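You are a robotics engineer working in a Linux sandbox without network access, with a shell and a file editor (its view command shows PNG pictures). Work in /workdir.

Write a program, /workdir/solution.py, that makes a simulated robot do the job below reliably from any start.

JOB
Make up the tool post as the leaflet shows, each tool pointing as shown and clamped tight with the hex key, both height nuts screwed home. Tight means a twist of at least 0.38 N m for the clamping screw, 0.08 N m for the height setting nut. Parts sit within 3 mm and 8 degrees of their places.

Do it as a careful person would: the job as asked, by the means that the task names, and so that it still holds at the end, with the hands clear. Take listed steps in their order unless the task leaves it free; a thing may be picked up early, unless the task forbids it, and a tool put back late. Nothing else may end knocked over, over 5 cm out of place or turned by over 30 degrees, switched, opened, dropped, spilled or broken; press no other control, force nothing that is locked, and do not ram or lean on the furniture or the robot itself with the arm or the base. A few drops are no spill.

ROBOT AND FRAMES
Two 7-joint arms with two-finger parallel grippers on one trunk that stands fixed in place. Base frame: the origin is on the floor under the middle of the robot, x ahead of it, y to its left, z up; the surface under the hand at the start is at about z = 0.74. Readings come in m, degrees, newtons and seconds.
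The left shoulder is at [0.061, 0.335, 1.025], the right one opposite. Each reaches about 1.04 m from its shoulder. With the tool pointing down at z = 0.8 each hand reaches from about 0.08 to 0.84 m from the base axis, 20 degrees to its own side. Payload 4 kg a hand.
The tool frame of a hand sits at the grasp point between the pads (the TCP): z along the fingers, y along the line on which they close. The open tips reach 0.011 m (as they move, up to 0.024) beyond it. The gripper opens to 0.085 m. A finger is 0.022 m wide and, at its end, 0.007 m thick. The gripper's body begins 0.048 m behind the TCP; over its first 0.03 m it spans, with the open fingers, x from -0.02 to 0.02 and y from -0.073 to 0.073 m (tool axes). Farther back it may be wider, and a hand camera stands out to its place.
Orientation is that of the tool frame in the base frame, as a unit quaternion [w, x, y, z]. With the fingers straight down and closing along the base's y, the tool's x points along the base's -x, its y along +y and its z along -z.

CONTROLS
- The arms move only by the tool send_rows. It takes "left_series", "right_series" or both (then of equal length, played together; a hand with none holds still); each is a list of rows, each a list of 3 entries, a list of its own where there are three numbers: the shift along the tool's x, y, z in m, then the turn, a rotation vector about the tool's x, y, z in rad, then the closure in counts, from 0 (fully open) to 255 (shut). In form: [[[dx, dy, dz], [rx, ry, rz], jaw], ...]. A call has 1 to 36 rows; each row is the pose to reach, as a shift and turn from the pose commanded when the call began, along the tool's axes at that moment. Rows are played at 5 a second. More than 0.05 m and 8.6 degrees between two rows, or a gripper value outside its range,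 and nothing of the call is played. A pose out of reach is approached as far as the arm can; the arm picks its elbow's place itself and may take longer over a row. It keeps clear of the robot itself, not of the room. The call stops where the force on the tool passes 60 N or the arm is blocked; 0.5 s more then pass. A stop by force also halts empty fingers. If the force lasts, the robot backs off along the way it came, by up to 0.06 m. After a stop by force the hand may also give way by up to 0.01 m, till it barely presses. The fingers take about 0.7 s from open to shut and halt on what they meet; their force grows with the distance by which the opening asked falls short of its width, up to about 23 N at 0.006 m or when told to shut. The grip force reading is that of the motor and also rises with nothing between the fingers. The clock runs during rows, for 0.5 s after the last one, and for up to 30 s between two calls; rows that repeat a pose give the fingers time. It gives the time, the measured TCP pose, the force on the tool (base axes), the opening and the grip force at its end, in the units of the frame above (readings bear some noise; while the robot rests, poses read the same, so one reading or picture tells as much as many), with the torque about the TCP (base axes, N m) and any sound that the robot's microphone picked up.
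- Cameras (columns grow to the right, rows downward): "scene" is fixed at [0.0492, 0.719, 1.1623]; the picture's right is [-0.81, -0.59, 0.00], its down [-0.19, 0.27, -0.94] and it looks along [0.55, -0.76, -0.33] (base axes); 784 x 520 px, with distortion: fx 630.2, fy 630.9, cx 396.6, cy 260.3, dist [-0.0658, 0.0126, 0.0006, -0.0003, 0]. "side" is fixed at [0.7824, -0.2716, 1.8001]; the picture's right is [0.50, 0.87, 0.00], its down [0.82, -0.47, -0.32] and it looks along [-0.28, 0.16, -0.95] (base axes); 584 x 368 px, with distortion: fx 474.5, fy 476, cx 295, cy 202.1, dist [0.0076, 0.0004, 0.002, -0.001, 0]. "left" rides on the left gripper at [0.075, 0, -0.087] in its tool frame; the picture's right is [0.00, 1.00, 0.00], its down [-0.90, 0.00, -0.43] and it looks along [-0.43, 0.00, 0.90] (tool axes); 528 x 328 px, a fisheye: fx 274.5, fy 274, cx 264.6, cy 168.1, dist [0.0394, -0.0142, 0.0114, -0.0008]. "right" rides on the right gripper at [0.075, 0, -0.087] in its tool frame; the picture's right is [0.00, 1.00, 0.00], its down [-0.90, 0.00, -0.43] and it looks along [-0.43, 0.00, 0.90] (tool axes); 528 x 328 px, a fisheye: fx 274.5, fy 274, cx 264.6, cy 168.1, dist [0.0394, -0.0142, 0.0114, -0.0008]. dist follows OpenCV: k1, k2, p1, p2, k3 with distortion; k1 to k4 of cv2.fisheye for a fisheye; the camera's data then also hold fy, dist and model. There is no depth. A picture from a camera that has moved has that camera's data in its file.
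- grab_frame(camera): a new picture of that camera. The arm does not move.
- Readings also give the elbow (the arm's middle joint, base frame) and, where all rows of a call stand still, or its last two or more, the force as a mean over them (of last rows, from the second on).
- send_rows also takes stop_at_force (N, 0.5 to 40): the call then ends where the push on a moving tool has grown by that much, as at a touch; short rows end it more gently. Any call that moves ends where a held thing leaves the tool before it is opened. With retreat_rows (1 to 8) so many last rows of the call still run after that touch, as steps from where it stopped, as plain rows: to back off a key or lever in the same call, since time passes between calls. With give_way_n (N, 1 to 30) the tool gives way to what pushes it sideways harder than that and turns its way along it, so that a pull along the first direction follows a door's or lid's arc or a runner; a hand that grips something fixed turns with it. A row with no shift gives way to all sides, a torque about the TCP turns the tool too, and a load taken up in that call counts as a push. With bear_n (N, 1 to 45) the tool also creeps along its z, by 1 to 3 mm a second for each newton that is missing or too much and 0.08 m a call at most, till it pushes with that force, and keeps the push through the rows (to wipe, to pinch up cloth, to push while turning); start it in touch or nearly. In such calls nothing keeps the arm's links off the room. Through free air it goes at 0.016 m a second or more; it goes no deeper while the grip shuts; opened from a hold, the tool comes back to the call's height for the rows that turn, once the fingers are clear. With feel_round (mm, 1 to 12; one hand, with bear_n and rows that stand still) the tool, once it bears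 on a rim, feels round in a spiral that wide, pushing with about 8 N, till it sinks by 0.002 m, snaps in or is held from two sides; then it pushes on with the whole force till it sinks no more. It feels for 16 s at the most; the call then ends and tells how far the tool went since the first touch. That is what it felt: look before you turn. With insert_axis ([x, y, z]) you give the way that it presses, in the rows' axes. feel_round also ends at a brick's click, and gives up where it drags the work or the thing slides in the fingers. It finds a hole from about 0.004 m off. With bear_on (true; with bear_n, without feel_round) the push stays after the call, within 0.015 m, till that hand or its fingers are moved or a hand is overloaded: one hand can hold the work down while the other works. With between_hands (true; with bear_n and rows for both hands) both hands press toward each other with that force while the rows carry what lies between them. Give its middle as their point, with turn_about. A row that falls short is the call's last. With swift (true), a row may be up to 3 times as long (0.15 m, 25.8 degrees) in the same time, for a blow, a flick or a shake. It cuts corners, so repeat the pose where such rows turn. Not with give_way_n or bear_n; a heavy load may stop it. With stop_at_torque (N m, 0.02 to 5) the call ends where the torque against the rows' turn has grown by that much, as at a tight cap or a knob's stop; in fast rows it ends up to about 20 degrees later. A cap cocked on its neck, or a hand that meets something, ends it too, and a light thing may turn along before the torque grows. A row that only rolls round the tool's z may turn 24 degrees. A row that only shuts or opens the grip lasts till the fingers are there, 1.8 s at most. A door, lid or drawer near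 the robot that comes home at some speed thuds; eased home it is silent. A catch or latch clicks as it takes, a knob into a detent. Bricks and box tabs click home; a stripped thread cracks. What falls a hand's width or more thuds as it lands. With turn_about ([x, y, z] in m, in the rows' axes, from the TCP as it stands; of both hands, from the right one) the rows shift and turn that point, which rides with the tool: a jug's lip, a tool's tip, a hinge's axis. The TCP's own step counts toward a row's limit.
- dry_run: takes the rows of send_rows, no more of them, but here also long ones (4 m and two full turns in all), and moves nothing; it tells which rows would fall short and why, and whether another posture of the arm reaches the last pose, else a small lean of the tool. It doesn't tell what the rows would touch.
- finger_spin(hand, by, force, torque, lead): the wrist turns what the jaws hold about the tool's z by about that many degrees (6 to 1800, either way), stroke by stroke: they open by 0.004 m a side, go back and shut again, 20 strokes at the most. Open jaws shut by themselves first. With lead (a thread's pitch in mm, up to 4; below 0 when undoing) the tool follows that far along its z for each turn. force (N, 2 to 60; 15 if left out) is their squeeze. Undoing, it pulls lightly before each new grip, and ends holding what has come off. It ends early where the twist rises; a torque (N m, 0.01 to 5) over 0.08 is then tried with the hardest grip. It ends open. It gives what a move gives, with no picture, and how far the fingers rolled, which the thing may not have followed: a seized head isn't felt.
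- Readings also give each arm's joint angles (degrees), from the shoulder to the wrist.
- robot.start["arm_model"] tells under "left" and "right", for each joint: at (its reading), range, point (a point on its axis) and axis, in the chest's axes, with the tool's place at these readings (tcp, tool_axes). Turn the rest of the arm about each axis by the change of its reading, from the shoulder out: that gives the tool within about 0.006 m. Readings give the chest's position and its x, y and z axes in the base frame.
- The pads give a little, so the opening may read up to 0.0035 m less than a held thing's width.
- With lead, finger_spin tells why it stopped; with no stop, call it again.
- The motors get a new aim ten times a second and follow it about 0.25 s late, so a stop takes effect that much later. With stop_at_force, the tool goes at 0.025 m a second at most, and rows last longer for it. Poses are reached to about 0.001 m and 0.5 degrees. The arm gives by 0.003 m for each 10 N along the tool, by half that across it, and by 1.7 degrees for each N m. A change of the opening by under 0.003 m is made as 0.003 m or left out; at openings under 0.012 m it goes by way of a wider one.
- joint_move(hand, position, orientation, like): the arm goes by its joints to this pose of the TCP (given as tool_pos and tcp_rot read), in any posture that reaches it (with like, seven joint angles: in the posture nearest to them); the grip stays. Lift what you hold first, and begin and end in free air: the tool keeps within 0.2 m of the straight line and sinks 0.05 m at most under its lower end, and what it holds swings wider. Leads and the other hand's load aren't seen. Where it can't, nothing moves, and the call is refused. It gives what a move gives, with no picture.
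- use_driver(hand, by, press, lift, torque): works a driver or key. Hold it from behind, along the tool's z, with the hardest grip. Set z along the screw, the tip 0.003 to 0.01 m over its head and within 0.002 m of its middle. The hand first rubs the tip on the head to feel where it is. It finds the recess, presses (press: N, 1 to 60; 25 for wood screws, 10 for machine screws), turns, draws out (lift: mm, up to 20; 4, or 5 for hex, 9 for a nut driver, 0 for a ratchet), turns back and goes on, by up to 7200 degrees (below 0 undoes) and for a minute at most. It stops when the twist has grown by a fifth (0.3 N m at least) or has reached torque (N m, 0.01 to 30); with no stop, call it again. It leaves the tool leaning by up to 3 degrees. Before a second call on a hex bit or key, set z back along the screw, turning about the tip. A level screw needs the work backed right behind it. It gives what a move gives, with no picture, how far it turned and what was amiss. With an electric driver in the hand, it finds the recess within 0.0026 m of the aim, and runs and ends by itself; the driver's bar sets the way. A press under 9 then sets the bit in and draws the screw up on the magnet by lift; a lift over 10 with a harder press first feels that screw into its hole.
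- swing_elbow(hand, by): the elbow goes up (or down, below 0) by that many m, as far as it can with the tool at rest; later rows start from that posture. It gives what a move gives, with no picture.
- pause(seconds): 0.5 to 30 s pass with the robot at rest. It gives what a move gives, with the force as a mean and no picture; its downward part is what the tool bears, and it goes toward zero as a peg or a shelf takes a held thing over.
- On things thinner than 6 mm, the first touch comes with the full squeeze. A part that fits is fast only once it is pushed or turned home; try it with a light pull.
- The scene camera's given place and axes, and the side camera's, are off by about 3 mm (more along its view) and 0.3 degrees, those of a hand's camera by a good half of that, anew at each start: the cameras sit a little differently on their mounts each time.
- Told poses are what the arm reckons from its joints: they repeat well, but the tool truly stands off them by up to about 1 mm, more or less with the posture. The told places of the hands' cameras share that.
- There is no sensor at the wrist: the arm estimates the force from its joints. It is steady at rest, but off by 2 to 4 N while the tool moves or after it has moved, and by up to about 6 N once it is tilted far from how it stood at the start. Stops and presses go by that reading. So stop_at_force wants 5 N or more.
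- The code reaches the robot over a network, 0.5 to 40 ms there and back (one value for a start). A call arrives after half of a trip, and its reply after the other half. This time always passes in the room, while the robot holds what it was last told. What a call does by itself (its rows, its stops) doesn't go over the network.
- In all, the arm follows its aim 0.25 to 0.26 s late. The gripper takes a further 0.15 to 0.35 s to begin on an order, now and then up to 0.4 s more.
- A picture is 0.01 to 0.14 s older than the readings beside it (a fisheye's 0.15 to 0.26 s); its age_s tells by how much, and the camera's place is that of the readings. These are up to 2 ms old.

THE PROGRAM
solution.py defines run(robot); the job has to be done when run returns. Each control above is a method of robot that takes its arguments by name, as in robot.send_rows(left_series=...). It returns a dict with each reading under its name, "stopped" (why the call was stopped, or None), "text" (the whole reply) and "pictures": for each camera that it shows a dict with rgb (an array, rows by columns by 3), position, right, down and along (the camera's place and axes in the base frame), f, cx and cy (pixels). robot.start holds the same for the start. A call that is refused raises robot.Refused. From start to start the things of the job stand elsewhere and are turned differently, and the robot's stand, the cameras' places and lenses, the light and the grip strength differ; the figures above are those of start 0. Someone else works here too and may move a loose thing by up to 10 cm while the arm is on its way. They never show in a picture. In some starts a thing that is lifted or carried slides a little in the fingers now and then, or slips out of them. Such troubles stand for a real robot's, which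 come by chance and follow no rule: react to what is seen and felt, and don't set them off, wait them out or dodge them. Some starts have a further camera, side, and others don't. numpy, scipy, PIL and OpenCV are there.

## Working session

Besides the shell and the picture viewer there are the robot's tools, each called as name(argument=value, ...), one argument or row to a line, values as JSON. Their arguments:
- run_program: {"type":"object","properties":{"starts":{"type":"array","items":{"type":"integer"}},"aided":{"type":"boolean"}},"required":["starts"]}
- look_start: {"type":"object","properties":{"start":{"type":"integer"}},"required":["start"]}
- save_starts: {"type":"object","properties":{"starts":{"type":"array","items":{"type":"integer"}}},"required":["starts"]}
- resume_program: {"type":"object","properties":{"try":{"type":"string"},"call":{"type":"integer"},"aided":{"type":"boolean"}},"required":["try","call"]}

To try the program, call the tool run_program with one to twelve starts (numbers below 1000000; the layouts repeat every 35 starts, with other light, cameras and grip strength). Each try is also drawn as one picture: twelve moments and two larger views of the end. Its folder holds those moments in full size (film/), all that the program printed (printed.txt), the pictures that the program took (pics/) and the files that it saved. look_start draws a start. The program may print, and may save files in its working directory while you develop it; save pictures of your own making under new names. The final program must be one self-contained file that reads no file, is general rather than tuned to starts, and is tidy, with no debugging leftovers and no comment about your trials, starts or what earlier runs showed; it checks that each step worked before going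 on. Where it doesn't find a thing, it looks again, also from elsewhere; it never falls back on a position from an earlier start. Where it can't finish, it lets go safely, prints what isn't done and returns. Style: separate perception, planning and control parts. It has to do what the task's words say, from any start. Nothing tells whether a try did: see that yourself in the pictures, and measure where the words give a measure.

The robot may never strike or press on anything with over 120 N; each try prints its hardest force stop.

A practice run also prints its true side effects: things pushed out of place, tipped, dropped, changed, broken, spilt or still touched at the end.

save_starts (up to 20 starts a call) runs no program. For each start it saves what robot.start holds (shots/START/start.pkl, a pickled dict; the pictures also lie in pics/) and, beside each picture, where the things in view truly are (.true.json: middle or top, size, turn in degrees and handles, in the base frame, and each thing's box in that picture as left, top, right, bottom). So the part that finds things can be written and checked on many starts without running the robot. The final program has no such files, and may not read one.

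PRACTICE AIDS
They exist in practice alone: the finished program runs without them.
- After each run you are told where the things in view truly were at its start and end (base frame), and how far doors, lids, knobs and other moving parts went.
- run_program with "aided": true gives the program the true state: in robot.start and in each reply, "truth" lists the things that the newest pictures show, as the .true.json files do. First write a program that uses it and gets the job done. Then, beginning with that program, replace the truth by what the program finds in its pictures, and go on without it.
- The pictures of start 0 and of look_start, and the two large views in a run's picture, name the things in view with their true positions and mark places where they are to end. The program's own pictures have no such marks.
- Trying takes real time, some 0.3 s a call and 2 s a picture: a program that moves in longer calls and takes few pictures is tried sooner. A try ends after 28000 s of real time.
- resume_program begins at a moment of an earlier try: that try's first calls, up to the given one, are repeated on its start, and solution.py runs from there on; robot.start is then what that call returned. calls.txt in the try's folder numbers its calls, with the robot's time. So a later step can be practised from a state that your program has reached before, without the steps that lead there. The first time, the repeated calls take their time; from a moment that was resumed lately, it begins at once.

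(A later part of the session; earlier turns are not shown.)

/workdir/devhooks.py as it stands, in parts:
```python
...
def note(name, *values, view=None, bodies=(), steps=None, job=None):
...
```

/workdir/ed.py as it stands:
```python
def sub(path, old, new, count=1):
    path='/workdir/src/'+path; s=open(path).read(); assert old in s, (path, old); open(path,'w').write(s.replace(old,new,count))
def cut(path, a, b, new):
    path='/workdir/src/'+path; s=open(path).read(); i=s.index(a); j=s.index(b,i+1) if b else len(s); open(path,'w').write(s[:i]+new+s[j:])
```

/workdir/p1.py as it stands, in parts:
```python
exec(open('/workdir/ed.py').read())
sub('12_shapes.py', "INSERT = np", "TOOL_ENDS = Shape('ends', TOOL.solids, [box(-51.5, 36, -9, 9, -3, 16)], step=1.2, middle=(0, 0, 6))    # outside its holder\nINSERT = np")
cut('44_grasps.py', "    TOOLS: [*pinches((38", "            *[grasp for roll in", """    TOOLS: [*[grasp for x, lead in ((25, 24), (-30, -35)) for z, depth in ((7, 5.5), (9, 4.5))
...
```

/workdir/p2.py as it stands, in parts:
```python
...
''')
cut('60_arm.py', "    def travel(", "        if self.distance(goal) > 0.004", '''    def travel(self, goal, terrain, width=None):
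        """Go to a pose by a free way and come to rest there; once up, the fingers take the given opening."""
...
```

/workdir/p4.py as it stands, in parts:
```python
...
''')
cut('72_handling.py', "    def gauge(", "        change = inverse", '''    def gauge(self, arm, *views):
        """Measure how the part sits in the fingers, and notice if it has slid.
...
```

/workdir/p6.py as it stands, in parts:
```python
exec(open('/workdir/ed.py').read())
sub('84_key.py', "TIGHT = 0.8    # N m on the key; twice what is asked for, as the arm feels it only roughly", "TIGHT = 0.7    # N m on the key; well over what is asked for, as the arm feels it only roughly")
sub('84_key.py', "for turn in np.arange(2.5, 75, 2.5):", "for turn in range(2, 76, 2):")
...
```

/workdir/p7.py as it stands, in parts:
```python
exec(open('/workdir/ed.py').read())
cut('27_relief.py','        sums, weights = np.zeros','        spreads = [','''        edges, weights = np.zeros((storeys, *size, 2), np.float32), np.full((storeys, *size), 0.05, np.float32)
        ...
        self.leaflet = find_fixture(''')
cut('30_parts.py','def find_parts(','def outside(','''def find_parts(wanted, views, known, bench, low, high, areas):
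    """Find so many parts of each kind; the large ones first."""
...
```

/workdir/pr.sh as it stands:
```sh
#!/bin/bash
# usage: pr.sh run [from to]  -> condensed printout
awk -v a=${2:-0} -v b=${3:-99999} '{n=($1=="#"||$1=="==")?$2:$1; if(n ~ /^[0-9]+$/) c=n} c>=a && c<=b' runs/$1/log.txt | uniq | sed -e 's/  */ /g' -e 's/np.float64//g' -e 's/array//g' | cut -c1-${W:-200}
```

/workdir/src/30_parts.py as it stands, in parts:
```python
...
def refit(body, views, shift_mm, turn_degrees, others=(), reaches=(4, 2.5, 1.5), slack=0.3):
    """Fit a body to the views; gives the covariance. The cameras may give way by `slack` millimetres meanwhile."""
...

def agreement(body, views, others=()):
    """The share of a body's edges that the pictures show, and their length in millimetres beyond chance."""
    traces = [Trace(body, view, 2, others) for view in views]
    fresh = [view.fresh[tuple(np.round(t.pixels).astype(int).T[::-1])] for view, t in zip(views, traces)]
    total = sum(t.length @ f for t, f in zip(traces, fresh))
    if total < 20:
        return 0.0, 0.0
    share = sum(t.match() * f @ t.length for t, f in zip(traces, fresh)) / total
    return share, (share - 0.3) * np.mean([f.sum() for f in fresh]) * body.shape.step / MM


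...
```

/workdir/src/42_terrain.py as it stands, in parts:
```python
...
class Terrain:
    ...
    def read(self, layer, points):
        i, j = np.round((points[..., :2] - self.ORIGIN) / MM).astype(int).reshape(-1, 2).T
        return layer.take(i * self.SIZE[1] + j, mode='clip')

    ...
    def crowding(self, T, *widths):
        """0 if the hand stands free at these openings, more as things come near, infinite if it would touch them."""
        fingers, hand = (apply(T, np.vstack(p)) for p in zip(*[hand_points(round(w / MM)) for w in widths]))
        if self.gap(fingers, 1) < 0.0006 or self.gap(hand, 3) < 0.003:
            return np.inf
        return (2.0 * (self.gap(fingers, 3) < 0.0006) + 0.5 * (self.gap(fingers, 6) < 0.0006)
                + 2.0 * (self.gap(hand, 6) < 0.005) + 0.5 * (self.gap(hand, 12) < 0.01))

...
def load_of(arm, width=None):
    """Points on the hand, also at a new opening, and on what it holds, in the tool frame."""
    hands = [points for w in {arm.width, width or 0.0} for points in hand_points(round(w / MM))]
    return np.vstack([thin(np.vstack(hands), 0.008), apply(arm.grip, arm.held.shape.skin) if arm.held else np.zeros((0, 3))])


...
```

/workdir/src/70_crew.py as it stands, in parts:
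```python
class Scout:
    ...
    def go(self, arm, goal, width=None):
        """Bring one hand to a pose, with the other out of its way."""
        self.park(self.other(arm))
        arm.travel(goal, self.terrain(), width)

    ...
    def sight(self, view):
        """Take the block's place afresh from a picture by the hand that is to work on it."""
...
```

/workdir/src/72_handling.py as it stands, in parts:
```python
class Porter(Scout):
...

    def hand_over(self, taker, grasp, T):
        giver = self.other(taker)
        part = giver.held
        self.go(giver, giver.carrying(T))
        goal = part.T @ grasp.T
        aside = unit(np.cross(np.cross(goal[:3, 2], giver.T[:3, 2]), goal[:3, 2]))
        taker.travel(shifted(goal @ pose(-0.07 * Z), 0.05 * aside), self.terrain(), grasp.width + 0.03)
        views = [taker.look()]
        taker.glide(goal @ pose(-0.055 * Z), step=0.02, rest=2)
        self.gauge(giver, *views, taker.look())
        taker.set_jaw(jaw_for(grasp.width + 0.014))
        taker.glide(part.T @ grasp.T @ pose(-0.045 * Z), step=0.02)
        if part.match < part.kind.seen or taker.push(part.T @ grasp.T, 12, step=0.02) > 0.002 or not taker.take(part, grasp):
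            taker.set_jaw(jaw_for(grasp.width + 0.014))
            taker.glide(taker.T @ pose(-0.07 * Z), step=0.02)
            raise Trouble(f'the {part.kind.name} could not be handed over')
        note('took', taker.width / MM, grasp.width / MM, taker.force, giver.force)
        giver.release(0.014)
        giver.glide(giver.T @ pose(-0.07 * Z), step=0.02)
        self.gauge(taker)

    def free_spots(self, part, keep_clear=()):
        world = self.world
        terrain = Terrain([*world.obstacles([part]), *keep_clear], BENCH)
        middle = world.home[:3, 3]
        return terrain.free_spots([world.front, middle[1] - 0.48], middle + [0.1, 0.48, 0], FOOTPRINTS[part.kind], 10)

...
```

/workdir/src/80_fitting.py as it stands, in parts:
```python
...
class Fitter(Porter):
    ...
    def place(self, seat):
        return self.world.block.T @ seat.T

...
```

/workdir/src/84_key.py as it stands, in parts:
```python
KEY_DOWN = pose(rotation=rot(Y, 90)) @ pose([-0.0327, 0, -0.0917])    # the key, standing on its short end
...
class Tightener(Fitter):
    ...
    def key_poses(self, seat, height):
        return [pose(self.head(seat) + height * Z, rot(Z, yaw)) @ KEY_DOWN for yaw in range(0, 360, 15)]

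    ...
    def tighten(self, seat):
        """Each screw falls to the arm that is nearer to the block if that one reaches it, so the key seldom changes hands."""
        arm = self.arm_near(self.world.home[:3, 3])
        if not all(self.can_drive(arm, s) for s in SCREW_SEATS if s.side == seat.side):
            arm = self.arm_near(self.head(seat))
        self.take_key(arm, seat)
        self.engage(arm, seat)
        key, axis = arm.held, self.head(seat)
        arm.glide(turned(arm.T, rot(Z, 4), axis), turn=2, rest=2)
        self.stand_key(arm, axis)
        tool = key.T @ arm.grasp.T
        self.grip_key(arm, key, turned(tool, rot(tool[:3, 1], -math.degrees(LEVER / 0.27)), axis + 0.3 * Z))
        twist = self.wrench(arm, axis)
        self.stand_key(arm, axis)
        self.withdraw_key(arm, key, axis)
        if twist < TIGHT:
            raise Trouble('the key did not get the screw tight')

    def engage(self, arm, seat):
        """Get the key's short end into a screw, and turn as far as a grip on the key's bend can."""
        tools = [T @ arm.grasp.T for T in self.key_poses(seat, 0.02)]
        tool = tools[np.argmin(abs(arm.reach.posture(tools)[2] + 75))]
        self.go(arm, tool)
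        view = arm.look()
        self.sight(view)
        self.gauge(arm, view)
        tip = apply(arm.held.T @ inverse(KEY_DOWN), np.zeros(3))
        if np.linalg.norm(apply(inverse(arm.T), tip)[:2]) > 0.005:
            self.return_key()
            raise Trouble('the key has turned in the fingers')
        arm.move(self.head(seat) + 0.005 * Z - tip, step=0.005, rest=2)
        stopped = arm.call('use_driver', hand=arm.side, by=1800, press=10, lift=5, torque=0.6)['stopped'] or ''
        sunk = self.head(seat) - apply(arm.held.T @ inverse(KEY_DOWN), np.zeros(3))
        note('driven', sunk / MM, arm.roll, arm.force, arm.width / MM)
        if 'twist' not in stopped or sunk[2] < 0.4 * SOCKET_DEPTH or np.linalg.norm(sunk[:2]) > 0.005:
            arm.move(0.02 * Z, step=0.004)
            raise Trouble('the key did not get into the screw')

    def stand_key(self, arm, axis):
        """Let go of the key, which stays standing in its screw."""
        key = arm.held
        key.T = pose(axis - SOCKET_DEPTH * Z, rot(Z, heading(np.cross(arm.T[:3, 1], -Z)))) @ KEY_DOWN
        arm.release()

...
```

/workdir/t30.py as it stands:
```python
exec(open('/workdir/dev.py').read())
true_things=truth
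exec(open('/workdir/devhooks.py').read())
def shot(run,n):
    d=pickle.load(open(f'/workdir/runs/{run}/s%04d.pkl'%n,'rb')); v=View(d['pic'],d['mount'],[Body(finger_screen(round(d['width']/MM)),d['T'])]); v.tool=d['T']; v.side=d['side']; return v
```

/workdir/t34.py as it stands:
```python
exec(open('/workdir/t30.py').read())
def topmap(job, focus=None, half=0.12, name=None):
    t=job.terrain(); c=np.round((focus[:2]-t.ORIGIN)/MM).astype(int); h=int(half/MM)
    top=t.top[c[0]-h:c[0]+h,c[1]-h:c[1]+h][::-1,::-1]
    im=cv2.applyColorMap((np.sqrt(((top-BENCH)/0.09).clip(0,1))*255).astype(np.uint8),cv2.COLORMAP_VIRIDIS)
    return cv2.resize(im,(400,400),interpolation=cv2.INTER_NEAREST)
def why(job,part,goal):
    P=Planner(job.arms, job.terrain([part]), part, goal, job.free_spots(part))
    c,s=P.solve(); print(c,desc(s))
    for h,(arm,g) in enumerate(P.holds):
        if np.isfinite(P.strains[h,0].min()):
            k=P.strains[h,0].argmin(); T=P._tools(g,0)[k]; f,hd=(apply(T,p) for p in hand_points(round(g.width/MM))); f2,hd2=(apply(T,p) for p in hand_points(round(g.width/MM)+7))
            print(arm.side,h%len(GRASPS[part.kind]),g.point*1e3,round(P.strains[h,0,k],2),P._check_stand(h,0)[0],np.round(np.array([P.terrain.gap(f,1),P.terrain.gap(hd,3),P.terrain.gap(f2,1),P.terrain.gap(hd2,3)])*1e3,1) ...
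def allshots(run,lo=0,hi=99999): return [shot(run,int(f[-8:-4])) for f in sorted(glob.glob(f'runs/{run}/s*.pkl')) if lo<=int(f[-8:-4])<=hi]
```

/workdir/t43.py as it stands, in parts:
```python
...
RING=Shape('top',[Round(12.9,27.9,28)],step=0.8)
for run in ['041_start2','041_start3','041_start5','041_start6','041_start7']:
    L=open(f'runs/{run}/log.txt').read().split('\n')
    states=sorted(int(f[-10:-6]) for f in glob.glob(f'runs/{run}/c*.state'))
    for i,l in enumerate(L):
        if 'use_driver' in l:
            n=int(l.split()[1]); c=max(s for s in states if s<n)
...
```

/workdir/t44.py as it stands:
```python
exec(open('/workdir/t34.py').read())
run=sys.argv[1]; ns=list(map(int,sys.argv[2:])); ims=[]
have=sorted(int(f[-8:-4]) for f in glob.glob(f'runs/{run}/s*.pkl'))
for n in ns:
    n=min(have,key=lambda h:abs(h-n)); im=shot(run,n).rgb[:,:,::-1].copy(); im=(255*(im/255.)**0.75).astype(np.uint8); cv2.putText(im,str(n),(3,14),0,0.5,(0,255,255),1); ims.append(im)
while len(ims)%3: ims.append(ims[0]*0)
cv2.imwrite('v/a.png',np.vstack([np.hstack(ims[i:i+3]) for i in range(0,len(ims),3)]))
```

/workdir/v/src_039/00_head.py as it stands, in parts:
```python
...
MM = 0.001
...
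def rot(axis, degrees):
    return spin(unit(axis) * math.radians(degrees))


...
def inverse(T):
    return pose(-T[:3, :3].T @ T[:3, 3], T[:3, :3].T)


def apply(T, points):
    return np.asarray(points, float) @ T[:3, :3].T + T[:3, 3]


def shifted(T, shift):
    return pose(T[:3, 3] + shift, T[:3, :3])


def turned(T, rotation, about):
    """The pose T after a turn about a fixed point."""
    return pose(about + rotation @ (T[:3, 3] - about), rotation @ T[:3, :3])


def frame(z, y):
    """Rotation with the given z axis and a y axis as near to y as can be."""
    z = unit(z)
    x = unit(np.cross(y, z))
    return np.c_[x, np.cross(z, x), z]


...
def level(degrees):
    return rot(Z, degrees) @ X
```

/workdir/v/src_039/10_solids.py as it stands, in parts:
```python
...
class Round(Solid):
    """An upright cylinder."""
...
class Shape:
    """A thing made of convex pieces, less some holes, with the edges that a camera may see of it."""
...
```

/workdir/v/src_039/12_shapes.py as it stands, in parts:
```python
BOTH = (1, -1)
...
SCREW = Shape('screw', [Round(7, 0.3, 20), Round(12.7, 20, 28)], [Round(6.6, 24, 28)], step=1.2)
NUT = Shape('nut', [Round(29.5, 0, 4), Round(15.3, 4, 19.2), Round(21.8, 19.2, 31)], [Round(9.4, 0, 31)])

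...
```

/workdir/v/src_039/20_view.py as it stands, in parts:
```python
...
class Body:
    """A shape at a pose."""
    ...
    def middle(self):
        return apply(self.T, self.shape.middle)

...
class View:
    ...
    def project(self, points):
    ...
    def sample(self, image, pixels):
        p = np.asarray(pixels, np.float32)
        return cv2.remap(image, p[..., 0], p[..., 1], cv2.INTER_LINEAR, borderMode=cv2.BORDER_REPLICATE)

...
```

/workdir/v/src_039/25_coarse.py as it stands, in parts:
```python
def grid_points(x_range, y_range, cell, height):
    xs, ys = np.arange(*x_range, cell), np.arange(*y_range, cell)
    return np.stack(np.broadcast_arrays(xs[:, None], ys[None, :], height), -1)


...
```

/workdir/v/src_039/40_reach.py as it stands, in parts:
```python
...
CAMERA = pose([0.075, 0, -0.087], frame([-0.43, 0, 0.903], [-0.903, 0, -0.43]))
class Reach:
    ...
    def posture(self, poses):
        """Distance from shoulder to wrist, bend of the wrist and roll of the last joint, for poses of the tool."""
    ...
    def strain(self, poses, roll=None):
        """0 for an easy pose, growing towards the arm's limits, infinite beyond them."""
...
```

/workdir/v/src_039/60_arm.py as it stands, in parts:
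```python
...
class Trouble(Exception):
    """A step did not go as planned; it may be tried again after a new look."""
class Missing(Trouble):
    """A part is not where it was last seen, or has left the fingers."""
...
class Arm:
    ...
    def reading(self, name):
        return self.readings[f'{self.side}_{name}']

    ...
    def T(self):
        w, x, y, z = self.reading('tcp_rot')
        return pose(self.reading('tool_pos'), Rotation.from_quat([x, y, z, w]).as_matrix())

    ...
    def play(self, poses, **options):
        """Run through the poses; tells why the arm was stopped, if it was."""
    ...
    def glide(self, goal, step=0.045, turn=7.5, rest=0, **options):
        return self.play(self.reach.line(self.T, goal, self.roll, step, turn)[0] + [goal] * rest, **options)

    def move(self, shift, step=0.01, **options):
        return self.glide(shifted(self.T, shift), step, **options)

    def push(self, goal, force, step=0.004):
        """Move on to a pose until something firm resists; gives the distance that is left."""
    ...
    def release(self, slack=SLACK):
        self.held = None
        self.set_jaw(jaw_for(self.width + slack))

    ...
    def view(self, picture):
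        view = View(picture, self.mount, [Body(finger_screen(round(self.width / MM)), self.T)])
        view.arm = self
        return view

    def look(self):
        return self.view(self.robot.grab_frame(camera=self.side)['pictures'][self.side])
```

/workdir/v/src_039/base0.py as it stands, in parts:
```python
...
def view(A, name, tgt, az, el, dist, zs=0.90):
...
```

View /workdir/v/a.png

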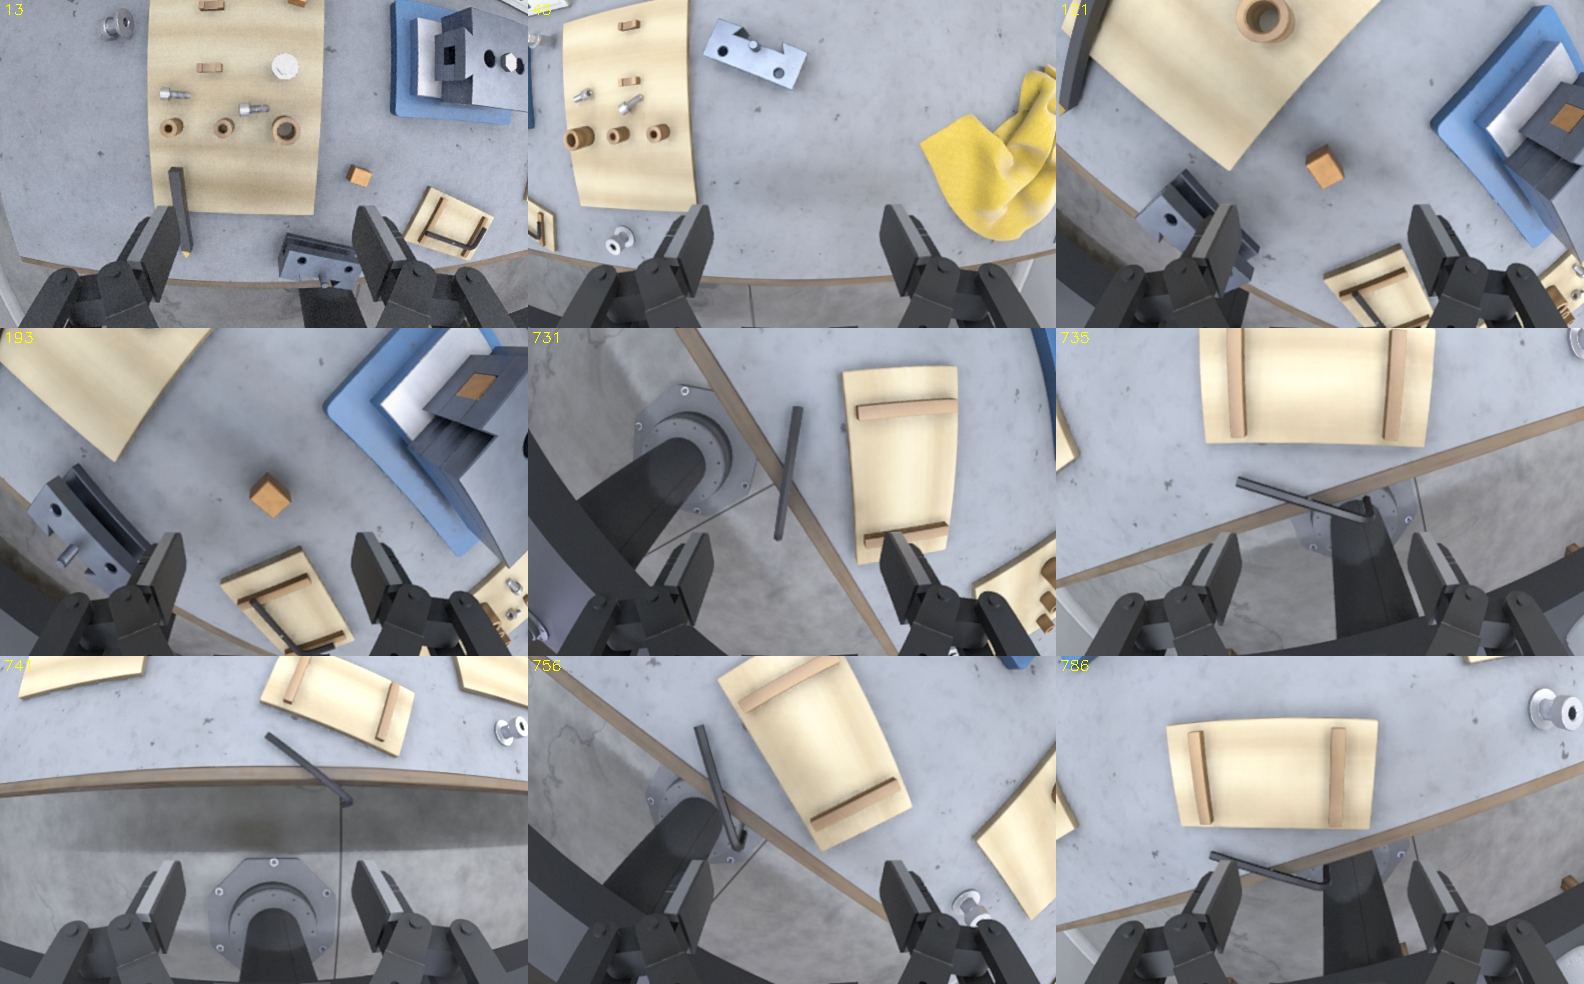

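```bash
cd /workdir && ./pr.sh 041_start1 203 262 | cut -c1-190; ./pr.sh 041_start1 | grep -E "gone|found|heard" | cut -c1-200; python3 t44.py 041_start1 201 206 209 212 215 218 
```

```text
 # 203 326.1 send_rows ['stopped in row 18 (right hand): the held thing left the tool'] [1.8 0.8 0.3]
fit the right plunger: a plunger is not where it should be
== 203 fit the right plunger 3 t 326.1 wall 363 cpu 67
 218 found [] {'plunger': 1} 
 145 found [('plunger', ([617.87, 114.54, 747.82]), (0.68))] {} 
 # 164 269.2 send_rows ['heard: thud', 'stopped in row 1 (right hand): the held thing left the tool'] [ 2.9 0.9 -0.8]
 184 found [('plunger', ([535.34, 53.35, 747.45]), (0.73))] {} 
 218 found [] {'plunger': 1} 
 271 gone key [445.54 -41.83 758.34] 
 271 found [('key', ([395.6 , -21.66, 744.09]), (0.68)), ('plunger', ([440.03, -59.14, 756.44]), (0.73))] {} 
 615 found [('screw', ([610.34, 202.85, 754.03]), (0.58))] {} 
 753 found [('key', ([414.54, -59.11, 755.08]), (0.45))] {} 
 779 found [('key', ([423.65, -63.95, 752.27]), (0.51))] {} 
 804 found [('key', ([424.74, -64.35, 751.12]), (0.43))] {} 
 829 found [] {'key': 1} 
 881 found [('key', ([ 845.17, -197.3 , 742.57]), (0.64))] {} 
```

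View /workdir/v/a.png

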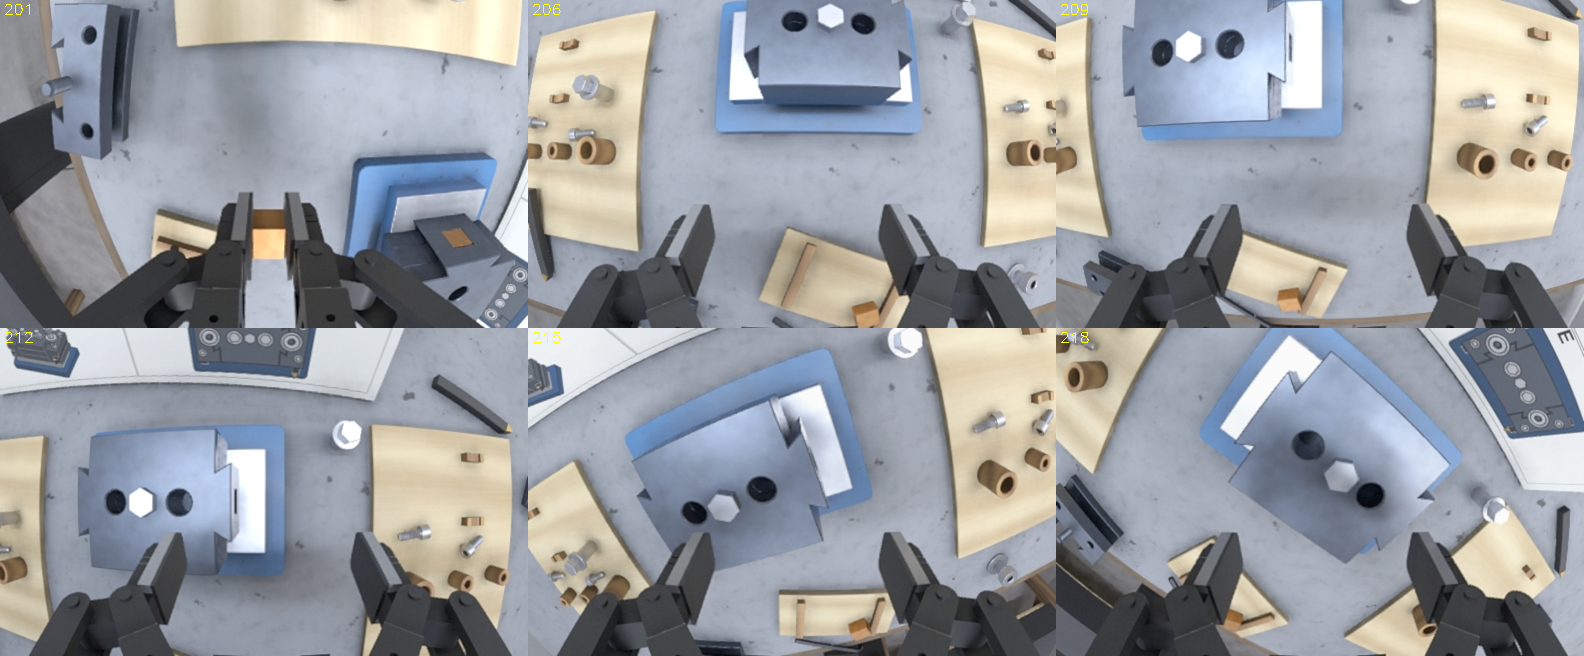

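```bash
cd /workdir && cat src/42_terrain.py src/40_reach.py; sed -n '160,165p;199,204p' runs/041_start1/calls.txt; grep -h "left the tool" runs/0{39,41}_*/log.txt | cut -c1-150
```

```text
SLACK = 0.007    # by how much the fingers open beyond a part's width, at the least


@functools.cache
def hand_points(width):
    """Points on the fingers and on the rest of the hand, in the tool frame, at an opening in whole millimetres."""
    shape = hand_shape(width)
    fingers = np.vstack([np.vstack([s.skin(0.0025), s.edges(0.001)[0]]) for s in shape.solids[:4]])
    return fingers, shape.skin[shape.skin[:, 2] < (tip_reach(width) - 33) * MM]


class Terrain:
    """How high things stand over each spot of the bench, plain and widened by some margins."""

    ORIGIN, SIZE, MARGINS = np.array([0.15, -0.75]), (1000, 1500), (0, 1, 3, 6, 12)

    def __init__(self, bodies, bench):
        self.bench = bench
        self.top = np.full(self.SIZE, bench, np.float32)
        for body in bodies:
            for solid in body.shape.solids:
                self._raise(solid, body.T)
        self.wide = {m: cv2.dilate(self.top, cv2.getStructuringElement(cv2.MORPH_ELLIPSE, (2 * m + 1,) * 2))
                     for m in self.MARGINS}

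    def _raise(self, solid, T):
        cells = (apply(T, solid.corners)[:, :2] - self.ORIGIN) / MM
        (x0, y0), (x1, y1) = np.clip([cells.min(0), cells.max(0) + 2], 0, self.SIZE).astype(int)
        planes = solid.planes @ inverse(T)
        slope = np.where(abs(planes[:, 2]) < 1e-4, 1e-4, planes[:, 2])
        spots = np.stack(np.meshgrid(np.arange(x0, x1), np.arange(y0, y1), indexing='ij'), -1) * MM + self.ORIGIN
        heights = -(spots @ planes[:, :2].T + planes[:, 3]) / slope
        top, bottom = heights[..., slope > 0].min(-1), heights[..., slope < 0].max(-1)
        self.top[x0:x1, y0:y1] = np.maximum(self.top[x0:x1, y0:y1], np.where(top > bottom, top, 0))

    def read(self, layer, points):
        i, j = np.round((points[..., :2] - self.ORIGIN) / MM).astype(int).reshape(-1, 2).T
        return layer.take(i * self.SIZE[1] + j, mode='clip')

    def gap(self, points, margin):
        """How far the lowest of the points is above the things within so many millimetres of it."""
        return (points[..., 2].ravel() - self.read(self.wide[margin], points)).min()

    def crowding(self, T, *widths):
        """0 if the hand stands free at these openings, more as things come near, infinite if it would touch them."""
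        fingers, hand = (apply(T, np.vstack(p)) for p in zip(*[hand_points(round(w / MM)) for w in widths]))
        if self.gap(fingers, 1) < 0.0006 or self.gap(hand, 3) < 0.003:
            return np.inf
        return (2.0 * (self.gap(fingers, 3) < 0.0006) + 0.5 * (self.gap(fingers, 6) < 0.0006)
                + 2.0 * (self.gap(hand, 6) < 0.005) + 0.5 * (self.gap(hand, 12) < 0.01))

    def free_spots(self, low, high, radius, count):
        """Level spots well apart, on the bench or on a board, with at least so much room about them."""
        (x0, y0), (x1, y1) = np.clip((np.array([low[:2], high[:2]]) - self.ORIGIN) / MM, 0, self.SIZE).astype(int)
        top, spots = self.top[x0:x1, y0:y1], []
        room = np.max([cv2.distanceTransform(np.pad(abs(top - self.bench - floor * MM) < MM, 1).astype(np.uint8),
                                             cv2.DIST_L2, 5)[1:-1, 1:-1] for floor in (0, BOARD_TOP)], 0) * MM
        while len(spots) < count and room.max() > radius:
            i, j = np.unravel_index(room.argmax(), room.shape)
            spots.append(np.r_[self.ORIGIN + np.array([x0 + i, y0 + j]) * MM, top[i, j]])
            cv2.circle(room, (int(j), int(i)), 90, 0, -1)
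        return spots


def load_of(arm, width=None):
    """Points on the hand, also at a new opening, and on what it holds, in the tool frame."""
    hands = [points for w in {arm.width, width or 0.0} for points in hand_points(round(w / MM))]
    return np.vstack([thin(np.vstack(hands), 0.008), apply(arm.grip, arm.held.shape.skin) if arm.held else np.zeros((0, 3))])


def plan_route(arm, goal, terrain, width=None):
    """Legs that take the hand and its load up, over and down to the goal; None if there is no such way."""
    load = load_of(arm, width)
    far = np.linalg.norm((goal - arm.T)[:2, 3]) > 0.06 or np.abs(goal - arm.T)[:3, :3].max() > 0.5
    home = pose([0.42, arm.sign * 0.24, 1.0], rot(Z, arm.sign * 150) @ DOWN)

    def above(T, lowest):
        T = shifted(T, max(0.0, lowest - apply(T, load)[:, 2].min()) * Z)
        for _ in range(8):
            if arm.reach.slack(T) < 0.009:
                T = shifted(T, 0.003 * unit((arm.reach.shoulder - T[:3, 3]) * [1, 1, 0]))
        return T

    for detour, height in itertools.product((False, True), (0.08, 0.11, 0.14, 0.18) if far else (0, 0.04, 0.08, 0.11, 0.14)):
        stops = [above(arm.T, terrain.bench + height), *[home] * detour, above(goal, terrain.bench + height)]
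        roll, clear = arm.roll, True
        for a, b in zip(stops, stops[1:]):
            poses, rolls = arm.reach.line(a, b, roll, 0.015, 8)
            roll = rolls[-1]
            clear = (clear and arm.reach.slack(poses).min() > 0.004 and arm.reach.posture(poses)[1].max() < 117
                     and terrain.gap(np.array([apply(T, load) for T in [a, *poses]]), 12) > 0.012)
        if clear:
            return [*stops, goal]
    return None
# ======================================================================================================
# Planning
# ======================================================================================================

DOWN = np.diag([-1.0, 1.0, -1.0])
CAMERA = pose([0.075, 0, -0.087], frame([-0.43, 0, 0.903], [-0.903, 0, -0.43]))


class Reach:
    """What an arm can reach with its elbow up."""

    def __init__(self, model, chest):
        points, tool_z = np.array(model['point']), np.array(model['tool_axes'][2])
        self.shoulder = chest + points[1]
        self.upper, self.fore = np.linalg.norm(points[3] - points[1]), np.linalg.norm(points[5] - points[3])
        self.hand = np.linalg.norm(np.array(model['tcp']) - points[5])
        self.roll_sign = np.sign(np.dot(model['axis'][6], tool_z))

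    def posture(self, poses):
        """Distance from shoulder to wrist, bend of the wrist and roll of the last joint, for poses of the tool."""
        T = np.asarray(poses)
        z = T[..., :3, 2]
        span = T[..., :3, 3] - self.hand * z - self.shoulder
        length = np.linalg.norm(span, axis=-1, keepdims=True)
        along = span / length
        a = (self.upper ** 2 - self.fore ** 2 + length ** 2) / (2 * length)
        elbow = a * along + np.sqrt((self.upper ** 2 - a ** 2).clip(0)) * unit(Z - along * along[..., 2:])
        forearm = unit(span - elbow)
        hinge = np.cross(z, forearm)
        bend = np.degrees(np.arccos((forearm * z).sum(-1).clip(-1, 1)))
        roll = np.degrees(np.arctan2((hinge * T[..., :3, 0]).sum(-1), (hinge * T[..., :3, 1]).sum(-1)))
        return length[..., 0], bend, roll

    def slack(self, poses):
        """How much farther the arm could stretch."""
        return self.upper + self.fore - self.posture(poses)[0]

    def strain(self, poses, roll=None):
        """0 for an easy pose, growing towards the arm's limits, infinite beyond them."""
        length, bend, own_roll = self.posture(poses)
        roll = own_roll if roll is None else roll
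        slack = self.upper + self.fore - length
        nearness = np.array([(0.06 - slack) / 0.052, (0.45 - length) / 0.13, (bend - 95) / 17, (45 - bend) / 27,
                             (abs(roll) - 110) / 58]).clip(0)
        return np.where(nearness.max(0) > 1, np.inf, (nearness ** 2).sum(0))

    def line(self, start, goal, roll, step=0.045, turn=8.0):
        """Poses on a straight way, rolling the way round that the last joint (now at `roll`) allows."""
        leans = [swing(-Z, T[:3, 2]) for T in (start, goal)]
        yaws = [heading(-(spin(-lean) @ T[:3, 0])) for lean, T in zip(leans, (start, goal))]
        short = wrap(yaws[1] - yaws[0])
        best = None
        for by in (short, short - math.copysign(360, short)):
            sweep = abs(by) + math.degrees(np.linalg.norm(leans[1] - leans[0]))
            n = max(1, math.ceil(np.linalg.norm(goal[:3, 3] - start[:3, 3]) / step), math.ceil(sweep / turn))
            poses = [pose(start[:3, 3] + t * (goal - start)[:3, 3],
                          spin(leans[0] + t * (leans[1] - leans[0])) @ rot(Z, yaws[0] + t * by) @ DOWN)
                     for t in np.arange(n + 1) / n]
            rolls = np.unwrap(np.r_[roll, self.posture(poses)[2]], period=360)[1:]
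            if best is None or abs(rolls[-1]) < abs(best[1][-1]):
                best = poses[1:], rolls[1:]
            if abs(rolls[-1]) < 180:
                break
        return best


def camera_pose(target, azimuth, dip, distance):
    """Tool pose whose camera looks at the target, facing that azimuth and dipped so far below the level."""
    along = rot(Z, azimuth) @ rot(Y, dip)
    return pose(np.asarray(target) - distance * along[:, 0], frame(along[:, 0], along[:, 2])) @ inverse(CAMERA)


160 264.7 s send_rows
161 267.4 s send_rows
162 267.4 s grab_frame
163 268.7 s send_rows
164 269.2 s send_rows
165 273.1 s send_rows
199 318.1 s send_rows
200 320.9 s send_rows
201 320.9 s grab_frame
202 322.2 s send_rows
203 326.1 s send_rows
204 328.8 s send_rows
  # 164 269.2 send_rows ['heard: thud', 'stopped in row 1 (right hand): the held thing left the tool'] [ 2.9  0.9 -0.8]
  # 203 326.1 send_rows ['stopped in row 18 (right hand): the held thing left the tool'] [1.8 0.8 0.3]
  # 278 437.7 send_rows ['stopped in row 1 (left hand): the held thing left the tool'] [ 0.5 -0.3  1.4]
  # 1036 3008.9 send_rows ['stopped in row 4 (left hand): the held thing left the tool'] [ 0.2 -1.4  1.8]
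```

```bash
cd /workdir && cat > t45.py <<'E'
exec(open('/workdir/t34.py').read())
KEY_DOWN_TIP=np.array([0,0,0.0422])
def find_key_tip(view, tool, guess):
    corners = np.array([(1.73, -3, -12), (1.73, -3, 0), (3.46, 0, 0), (1.73, 3, 0), (1.73, 3, -12)]) * MM
    rim = np.linspace(corners[:-1], corners[1:], 8, endpoint=False, axis=1) + np.diff(corners, axis=0)[:, None] / 16
    outward = np.array([-Y, level(-30), level(30), Y])[:, None] * 0.6 * MM
    tips = guess + grid_points((-0.004, 0.004), (-0.003, 0.003), 0.0001, 0).reshape(-1, 3)
    outer, inner = (view.sample(view.tint, view.project(apply(tool, tips[:, None] + (rim + s * outward).reshape(-1, 3))))[..., 0] for s in BOTH)
    scores = (outer - inner).clip(-0.5, 0.9).mean(1)
    return tips[scores.argmax()], scores.max()
ims=[]
for run in ['041_start2','041_start3','041_start5','041_start6','041_start7']:
    L=open(f'runs/{run}/log.txt').read().split('\n')
    for i,l in enumerate(L):
        if 'use_driver' in l:
            n=int(l.split()[1]); v=shot(run,n-2)
            tip,sc=find_key_tip(v,v.tool,KEY_DOWN_TIP)
            im=v.rgb[:,:,::-1]; s=8; p0=np.array([240,170]); 
            im=cv2.resize((255*(im[170:210,240:290]/255.)**0.7).astype(np.uint8),None,fx=s,fy=s,interpolation=cv2.INTER_CUBIC)
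            for p in v.project(apply(v.tool,tip+np.array([(1.73, -3, -12), (1.73, -3, 0), (3.46, 0, 0), (1.73, 3, 0), (1.73, 3, -12)]) * MM)): cv2.circle(im,tuple(np.round((p-p0+0.5)*s-0.5).astype(int).tolist()),3,(0,0,255),-1)
            cv2.putText(im,f'{run[-1]} {n} {np.round(tip[:2]*1e3,1)} {sc:.2f}',(3,24),0,0.8,(0,0,255),2); ims.append(cv2.resize(im,(220,176)))
while len(ims)%9: ims.append(ims[0]*0)
cv2.imwrite('v/a.png',np.vstack([np.hstack(ims[i:i+9]) for i in range(0,len(ims),9)]))
E
python3 t45.py
```

```text
(no output)
```

View /workdir/v/a.png

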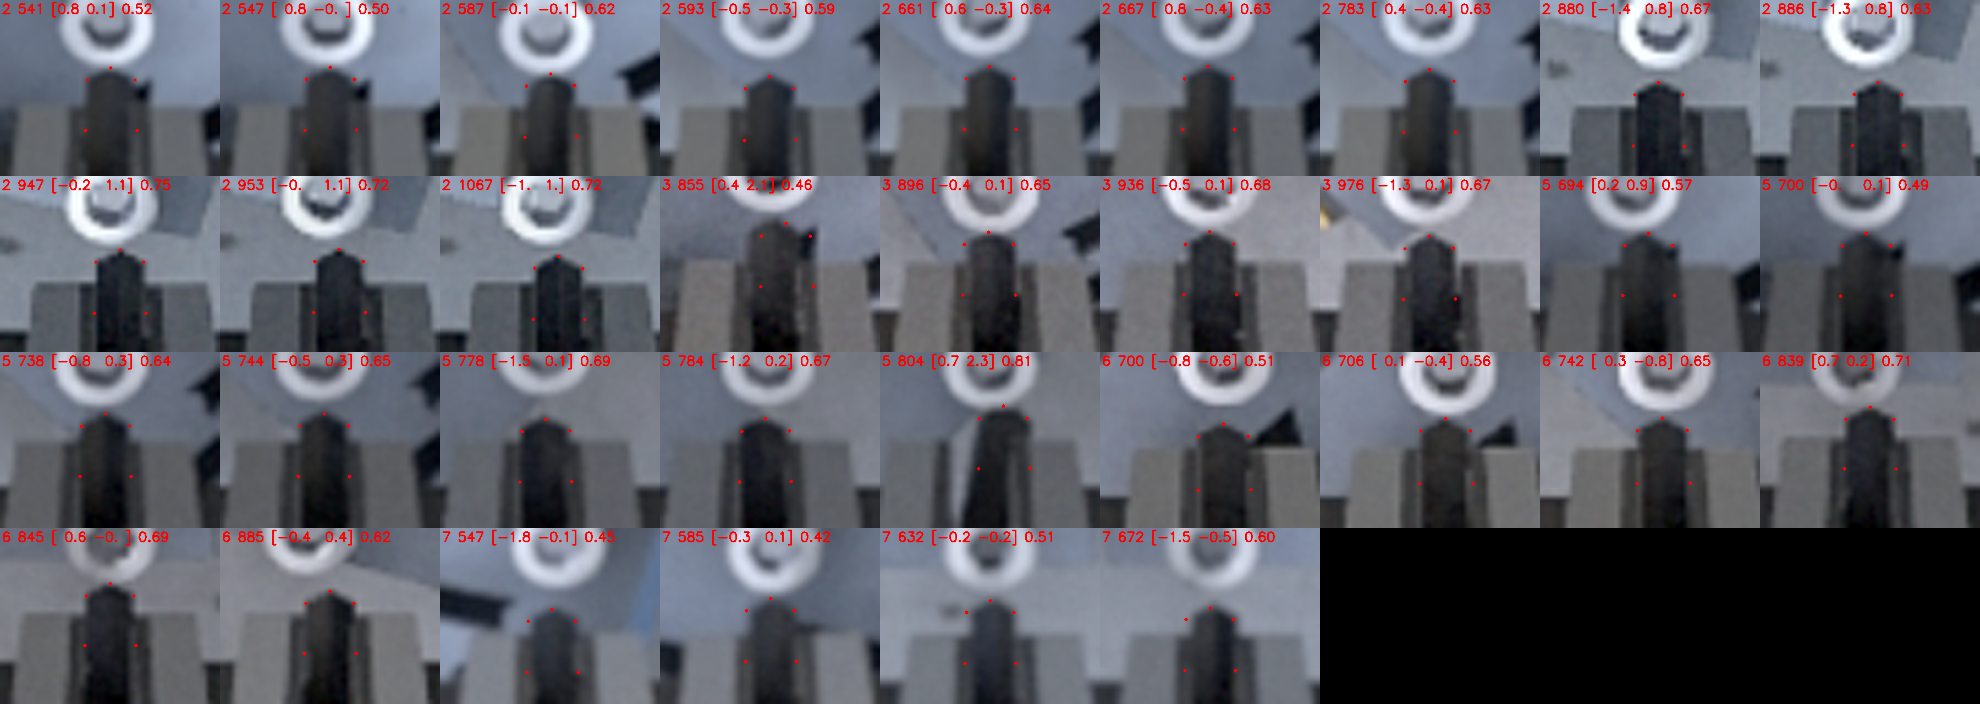

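```bash
cd /workdir && cat > /tmp/e.py <<'E'
exec(open('/workdir/ed.py').read())
sub('30_parts.py', '''def agreement(body, views, others=()):''', '''def find_head(view, T):
    """The middle of the top of a screw that stands about at the pose T; None if the view does not show it."""
    top = Body(SCREW_TOP, T)
    refit(top, [view], (1.5, 1.5, 0.01), 0.01, (), (5, 3, 2, 1.5), slack=0.01)
    return apply(top.T, 0.028 * Z) if top.match > 0.5 else None


def find_key_tip(views, guess):
    """Where the key's dark end stands out beyond the pads, in the tool frame and level with the guess; or None."""
    corners = np.array([(1.73, -3, -12), (1.73, -3, 0), (3.46, 0, 0), (1.73, 3, 0), (1.73, 3, -12)]) * MM
    rim = np.linspace(corners[:-1], corners[1:], 10, axis=1)[:, 1:-1]
    pads = np.linspace([(11, -3, 8), (11, 3, 8)], [(11, -3, 22), (11, 3, 22)], 8, axis=1) * MM
    outward = np.array([-Y, level(-30), level(30), Y, -Y, Y])[:, None] * 0.6 * MM
    tips = guess + grid_points((-0.004, 0.004), (-0.0025, 0.0025), 0.1 * MM, 0).reshape(-1, 1, 1, 3)
    points, scores = np.concatenate([tips + rim, tips * Y + pads], 1), 0
    for view in views:
        outer, inner = (view.sample(view.tint, view.project(apply(view.tool, points + s * outward)).reshape(len(tips), -1, 2))
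                        for s in BOTH)
        scores = scores + (outer - inner)[..., 0].clip(-0.5, 0.8).reshape(points.shape[:3]).mean(2) / len(views)
    best = scores.sum(1).argmax()
    note('tip', tips[best, 0, 0] / MM, scores[best])
    return tips[best, 0, 0] if scores[best, 1:3].mean() > 0.2 else None


def agreement(body, views, others=()):''')
sub('12_shapes.py', '''NUT = Shape(''', '''SCREW_TOP = Shape('top', [Round(12.9, 27.9, 28)], step=0.8)
NUT = Shape(''')
sub('60_arm.py', '''        view.arm = self
''', '''        view.arm, view.tool = self, self.T
''')
cut('84_key.py', '''    def engage(self, arm, seat):''', '''    def stand_key(self, arm, axis):''', '''    def aim_key(self, arm, seat):
        """Find a screw's head and the key's tip by sight, and their heights by a touch on the head's rim.

        Gives the head, and the tip in the tool frame.
        """
        tools = [T @ arm.grasp.T for T in self.key_poses(seat, 0.035)]
        self.go(arm, tools[np.argmin(abs(arm.reach.posture(tools)[2] + 110))])
        views = [arm.look()]
        self.sight(views[0])
        arm.move(-0.015 * Z, rest=2)
        views.append(arm.look())
        head = find_head(views[1], self.place(seat))
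        if head is None:
            raise Trouble('the screw is not to be seen')
        tip = find_key_tip(views, apply(inverse(arm.grasp.T) @ inverse(KEY_DOWN), np.zeros(3)))
        if tip is not None and arm.width < arm.grasp.width + 0.0008:
            rim = shifted(arm.T, head + 0.004 * arm.T[:3, 1] - apply(arm.T, tip))
            arm.glide(shifted(rim, 0.008 * Z), step=0.006)
            arm.push(shifted(rim, -0.007 * Z), 5, step=0.002)
            longer, ray = (arm.T - rim)[2, 3], tip - CAMERA[:3, 3]
            note('rim', longer / MM, arm.force, (head - self.head(seat)) / MM)
            arm.move(0.002 * Z)
            if abs(longer) < 0.005:
                return head, tip + longer * ray / ray[2]
        arm.move(0.02 * Z)
        self.set_down(arm)

    def engage(self, arm, seat):
        """Press the key's short end on a screw and roll it, in widening circles, until it sinks in; gives the head."""
        head, tip = self.aim_key(arm, seat)
        start = shifted(arm.T, head - apply(arm.T, tip))
        for height in (0.002, 0.0003):
            arm.glide(shifted(start, height * Z), step=0.002, rest=1)
        for lap in range(14):
            aim = shifted(start, (arm.T - start)[2, 3] * Z)
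            radius = min(0.2 + 0.1 * lap, 1.2) * MM
            arm.play([shifted(turned(aim, rot(Z, -12 * lap - 1.5 * k), head), radius * level(51.4 * k) * (k < 8))
                      for k in range(1, 9)], bear_n=5)
            sunk = head - apply(arm.T, tip)
            note('lap', lap, sunk / MM, arm.force, arm.width / MM, arm.reading('moment')[2])
            if sunk[2] > 0.002:
                return head
        arm.move(0.02 * Z, step=0.004)
        raise Trouble('the key did not get into the screw')

''')
sub('84_key.py', '''        self.engage(arm, seat)
        key, axis = arm.held, self.head(seat)
''', '''        key, axis = arm.held, self.engage(arm, seat)
''')
sub('72_handling.py', '''    def hand_over(self, taker, grasp, T):''', '''    def set_down(self, arm):
        """Lower what is held on a free spot by touch alone and let go; it then has to be looked for."""
        part = arm.held
        spots = self.free_spots(part)
        if not spots:
            raise Trouble(f'there is no room to put the {part.kind.name} down')
        above = 0.03 + part.middle[2] - apply(arm.T, load_of(arm))[:, 2].min()
        poses = [shifted(turned(arm.T, rot(Z, yaw), part.middle), spot + above * Z - part.middle)
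                 for spot in spots for yaw in range(0, 360, 30)]
        terrain = self.terrain()
        self.go(arm, min(poses, key=lambda T: arm.reach.strain(T) + min(terrain.crowding(shifted(T, -0.028 * Z), arm.width), 9)))
        arm.push(shifted(arm.T, -0.045 * Z), 6)
        arm.release(0.014)
        arm.play([shifted(arm.T, z * MM * Z) for z in (4, 10, 20, 40)])
        raise Missing(part)

    def hand_over(self, taker, grasp, T):''')
E
cat ed.py; python3 /tmp/e.py; cat dev.py | head -20
```

```text
def sub(path, old, new, count=1):
    path='/workdir/src/'+path; s=open(path).read(); assert old in s, (path, old); open(path,'w').write(s.replace(old,new,count))
def cut(path, a, b, new):
    path='/workdir/src/'+path; s=open(path).read(); i=s.index(a); j=s.index(b,i+1) if b else len(s); open(path,'w').write(s[:i]+new+s[j:])
import pickle,sys,glob,json,time,inspect
from mont import mont
for f in sorted(glob.glob('/workdir/src/[0-9]*.py')): exec(compile(open(f).read(),f,'exec'))
np.set_printoptions(precision=4,suppress=True,linewidth=160)
def q2R(q): return Rotation.from_quat([q[1], q[2], q[3], q[0]]).as_matrix()
def V(f,mount=np.eye(4)): return View(pickle.load(open(f,'rb'))['pic'],mount)
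def rect(v,o,ex,ey,xr,yr,ppm=6,gamma=0.6,grid=10):
    xs=np.arange(xr[0]*ppm,xr[1]*ppm)/ppm; ys=np.arange(yr[1]*ppm,yr[0]*ppm,-1)/ppm
    P=np.array(o)+xs[None,:,None]*1e-3*np.array(ex)+ys[:,None,None]*1e-3*np.array(ey)
    uv=v.project(P).astype(np.float32)
    im=cv2.remap(v.rgb[:,:,::-1].copy(),uv[...,0],uv[...,1],cv2.INTER_CUBIC)
    im=(255*(im/255.)**gamma).astype(np.uint8); g=im.copy()
    for x in range(-300,300,grid):
        if xr[0]<=x<xr[1]:
            c=int((x-xr[0])*ppm); g[:,c]=(0,0,255) if x==0 else (0,255,0); cv2.putText(im,str(x),(c+1,im.shape[0]-3),0,0.35,(0,0,255),1)
        if yr[0]<x<=yr[1]:
            c=int((yr[1]-x)*ppm); g[c]=(0,0,255) if x==0 else (0,255,0); cv2.putText(im,str(x),(1,c-2),0,0.35,(0,0,255),1)
    return cv2.addWeighted(im,0.75,g,0.25,0)
def overlay(v,bodies,size=400,focus=None,gamma=0.7,pad=1.25,half=None):
    focus=bodies[0] if focus is None else focus
```

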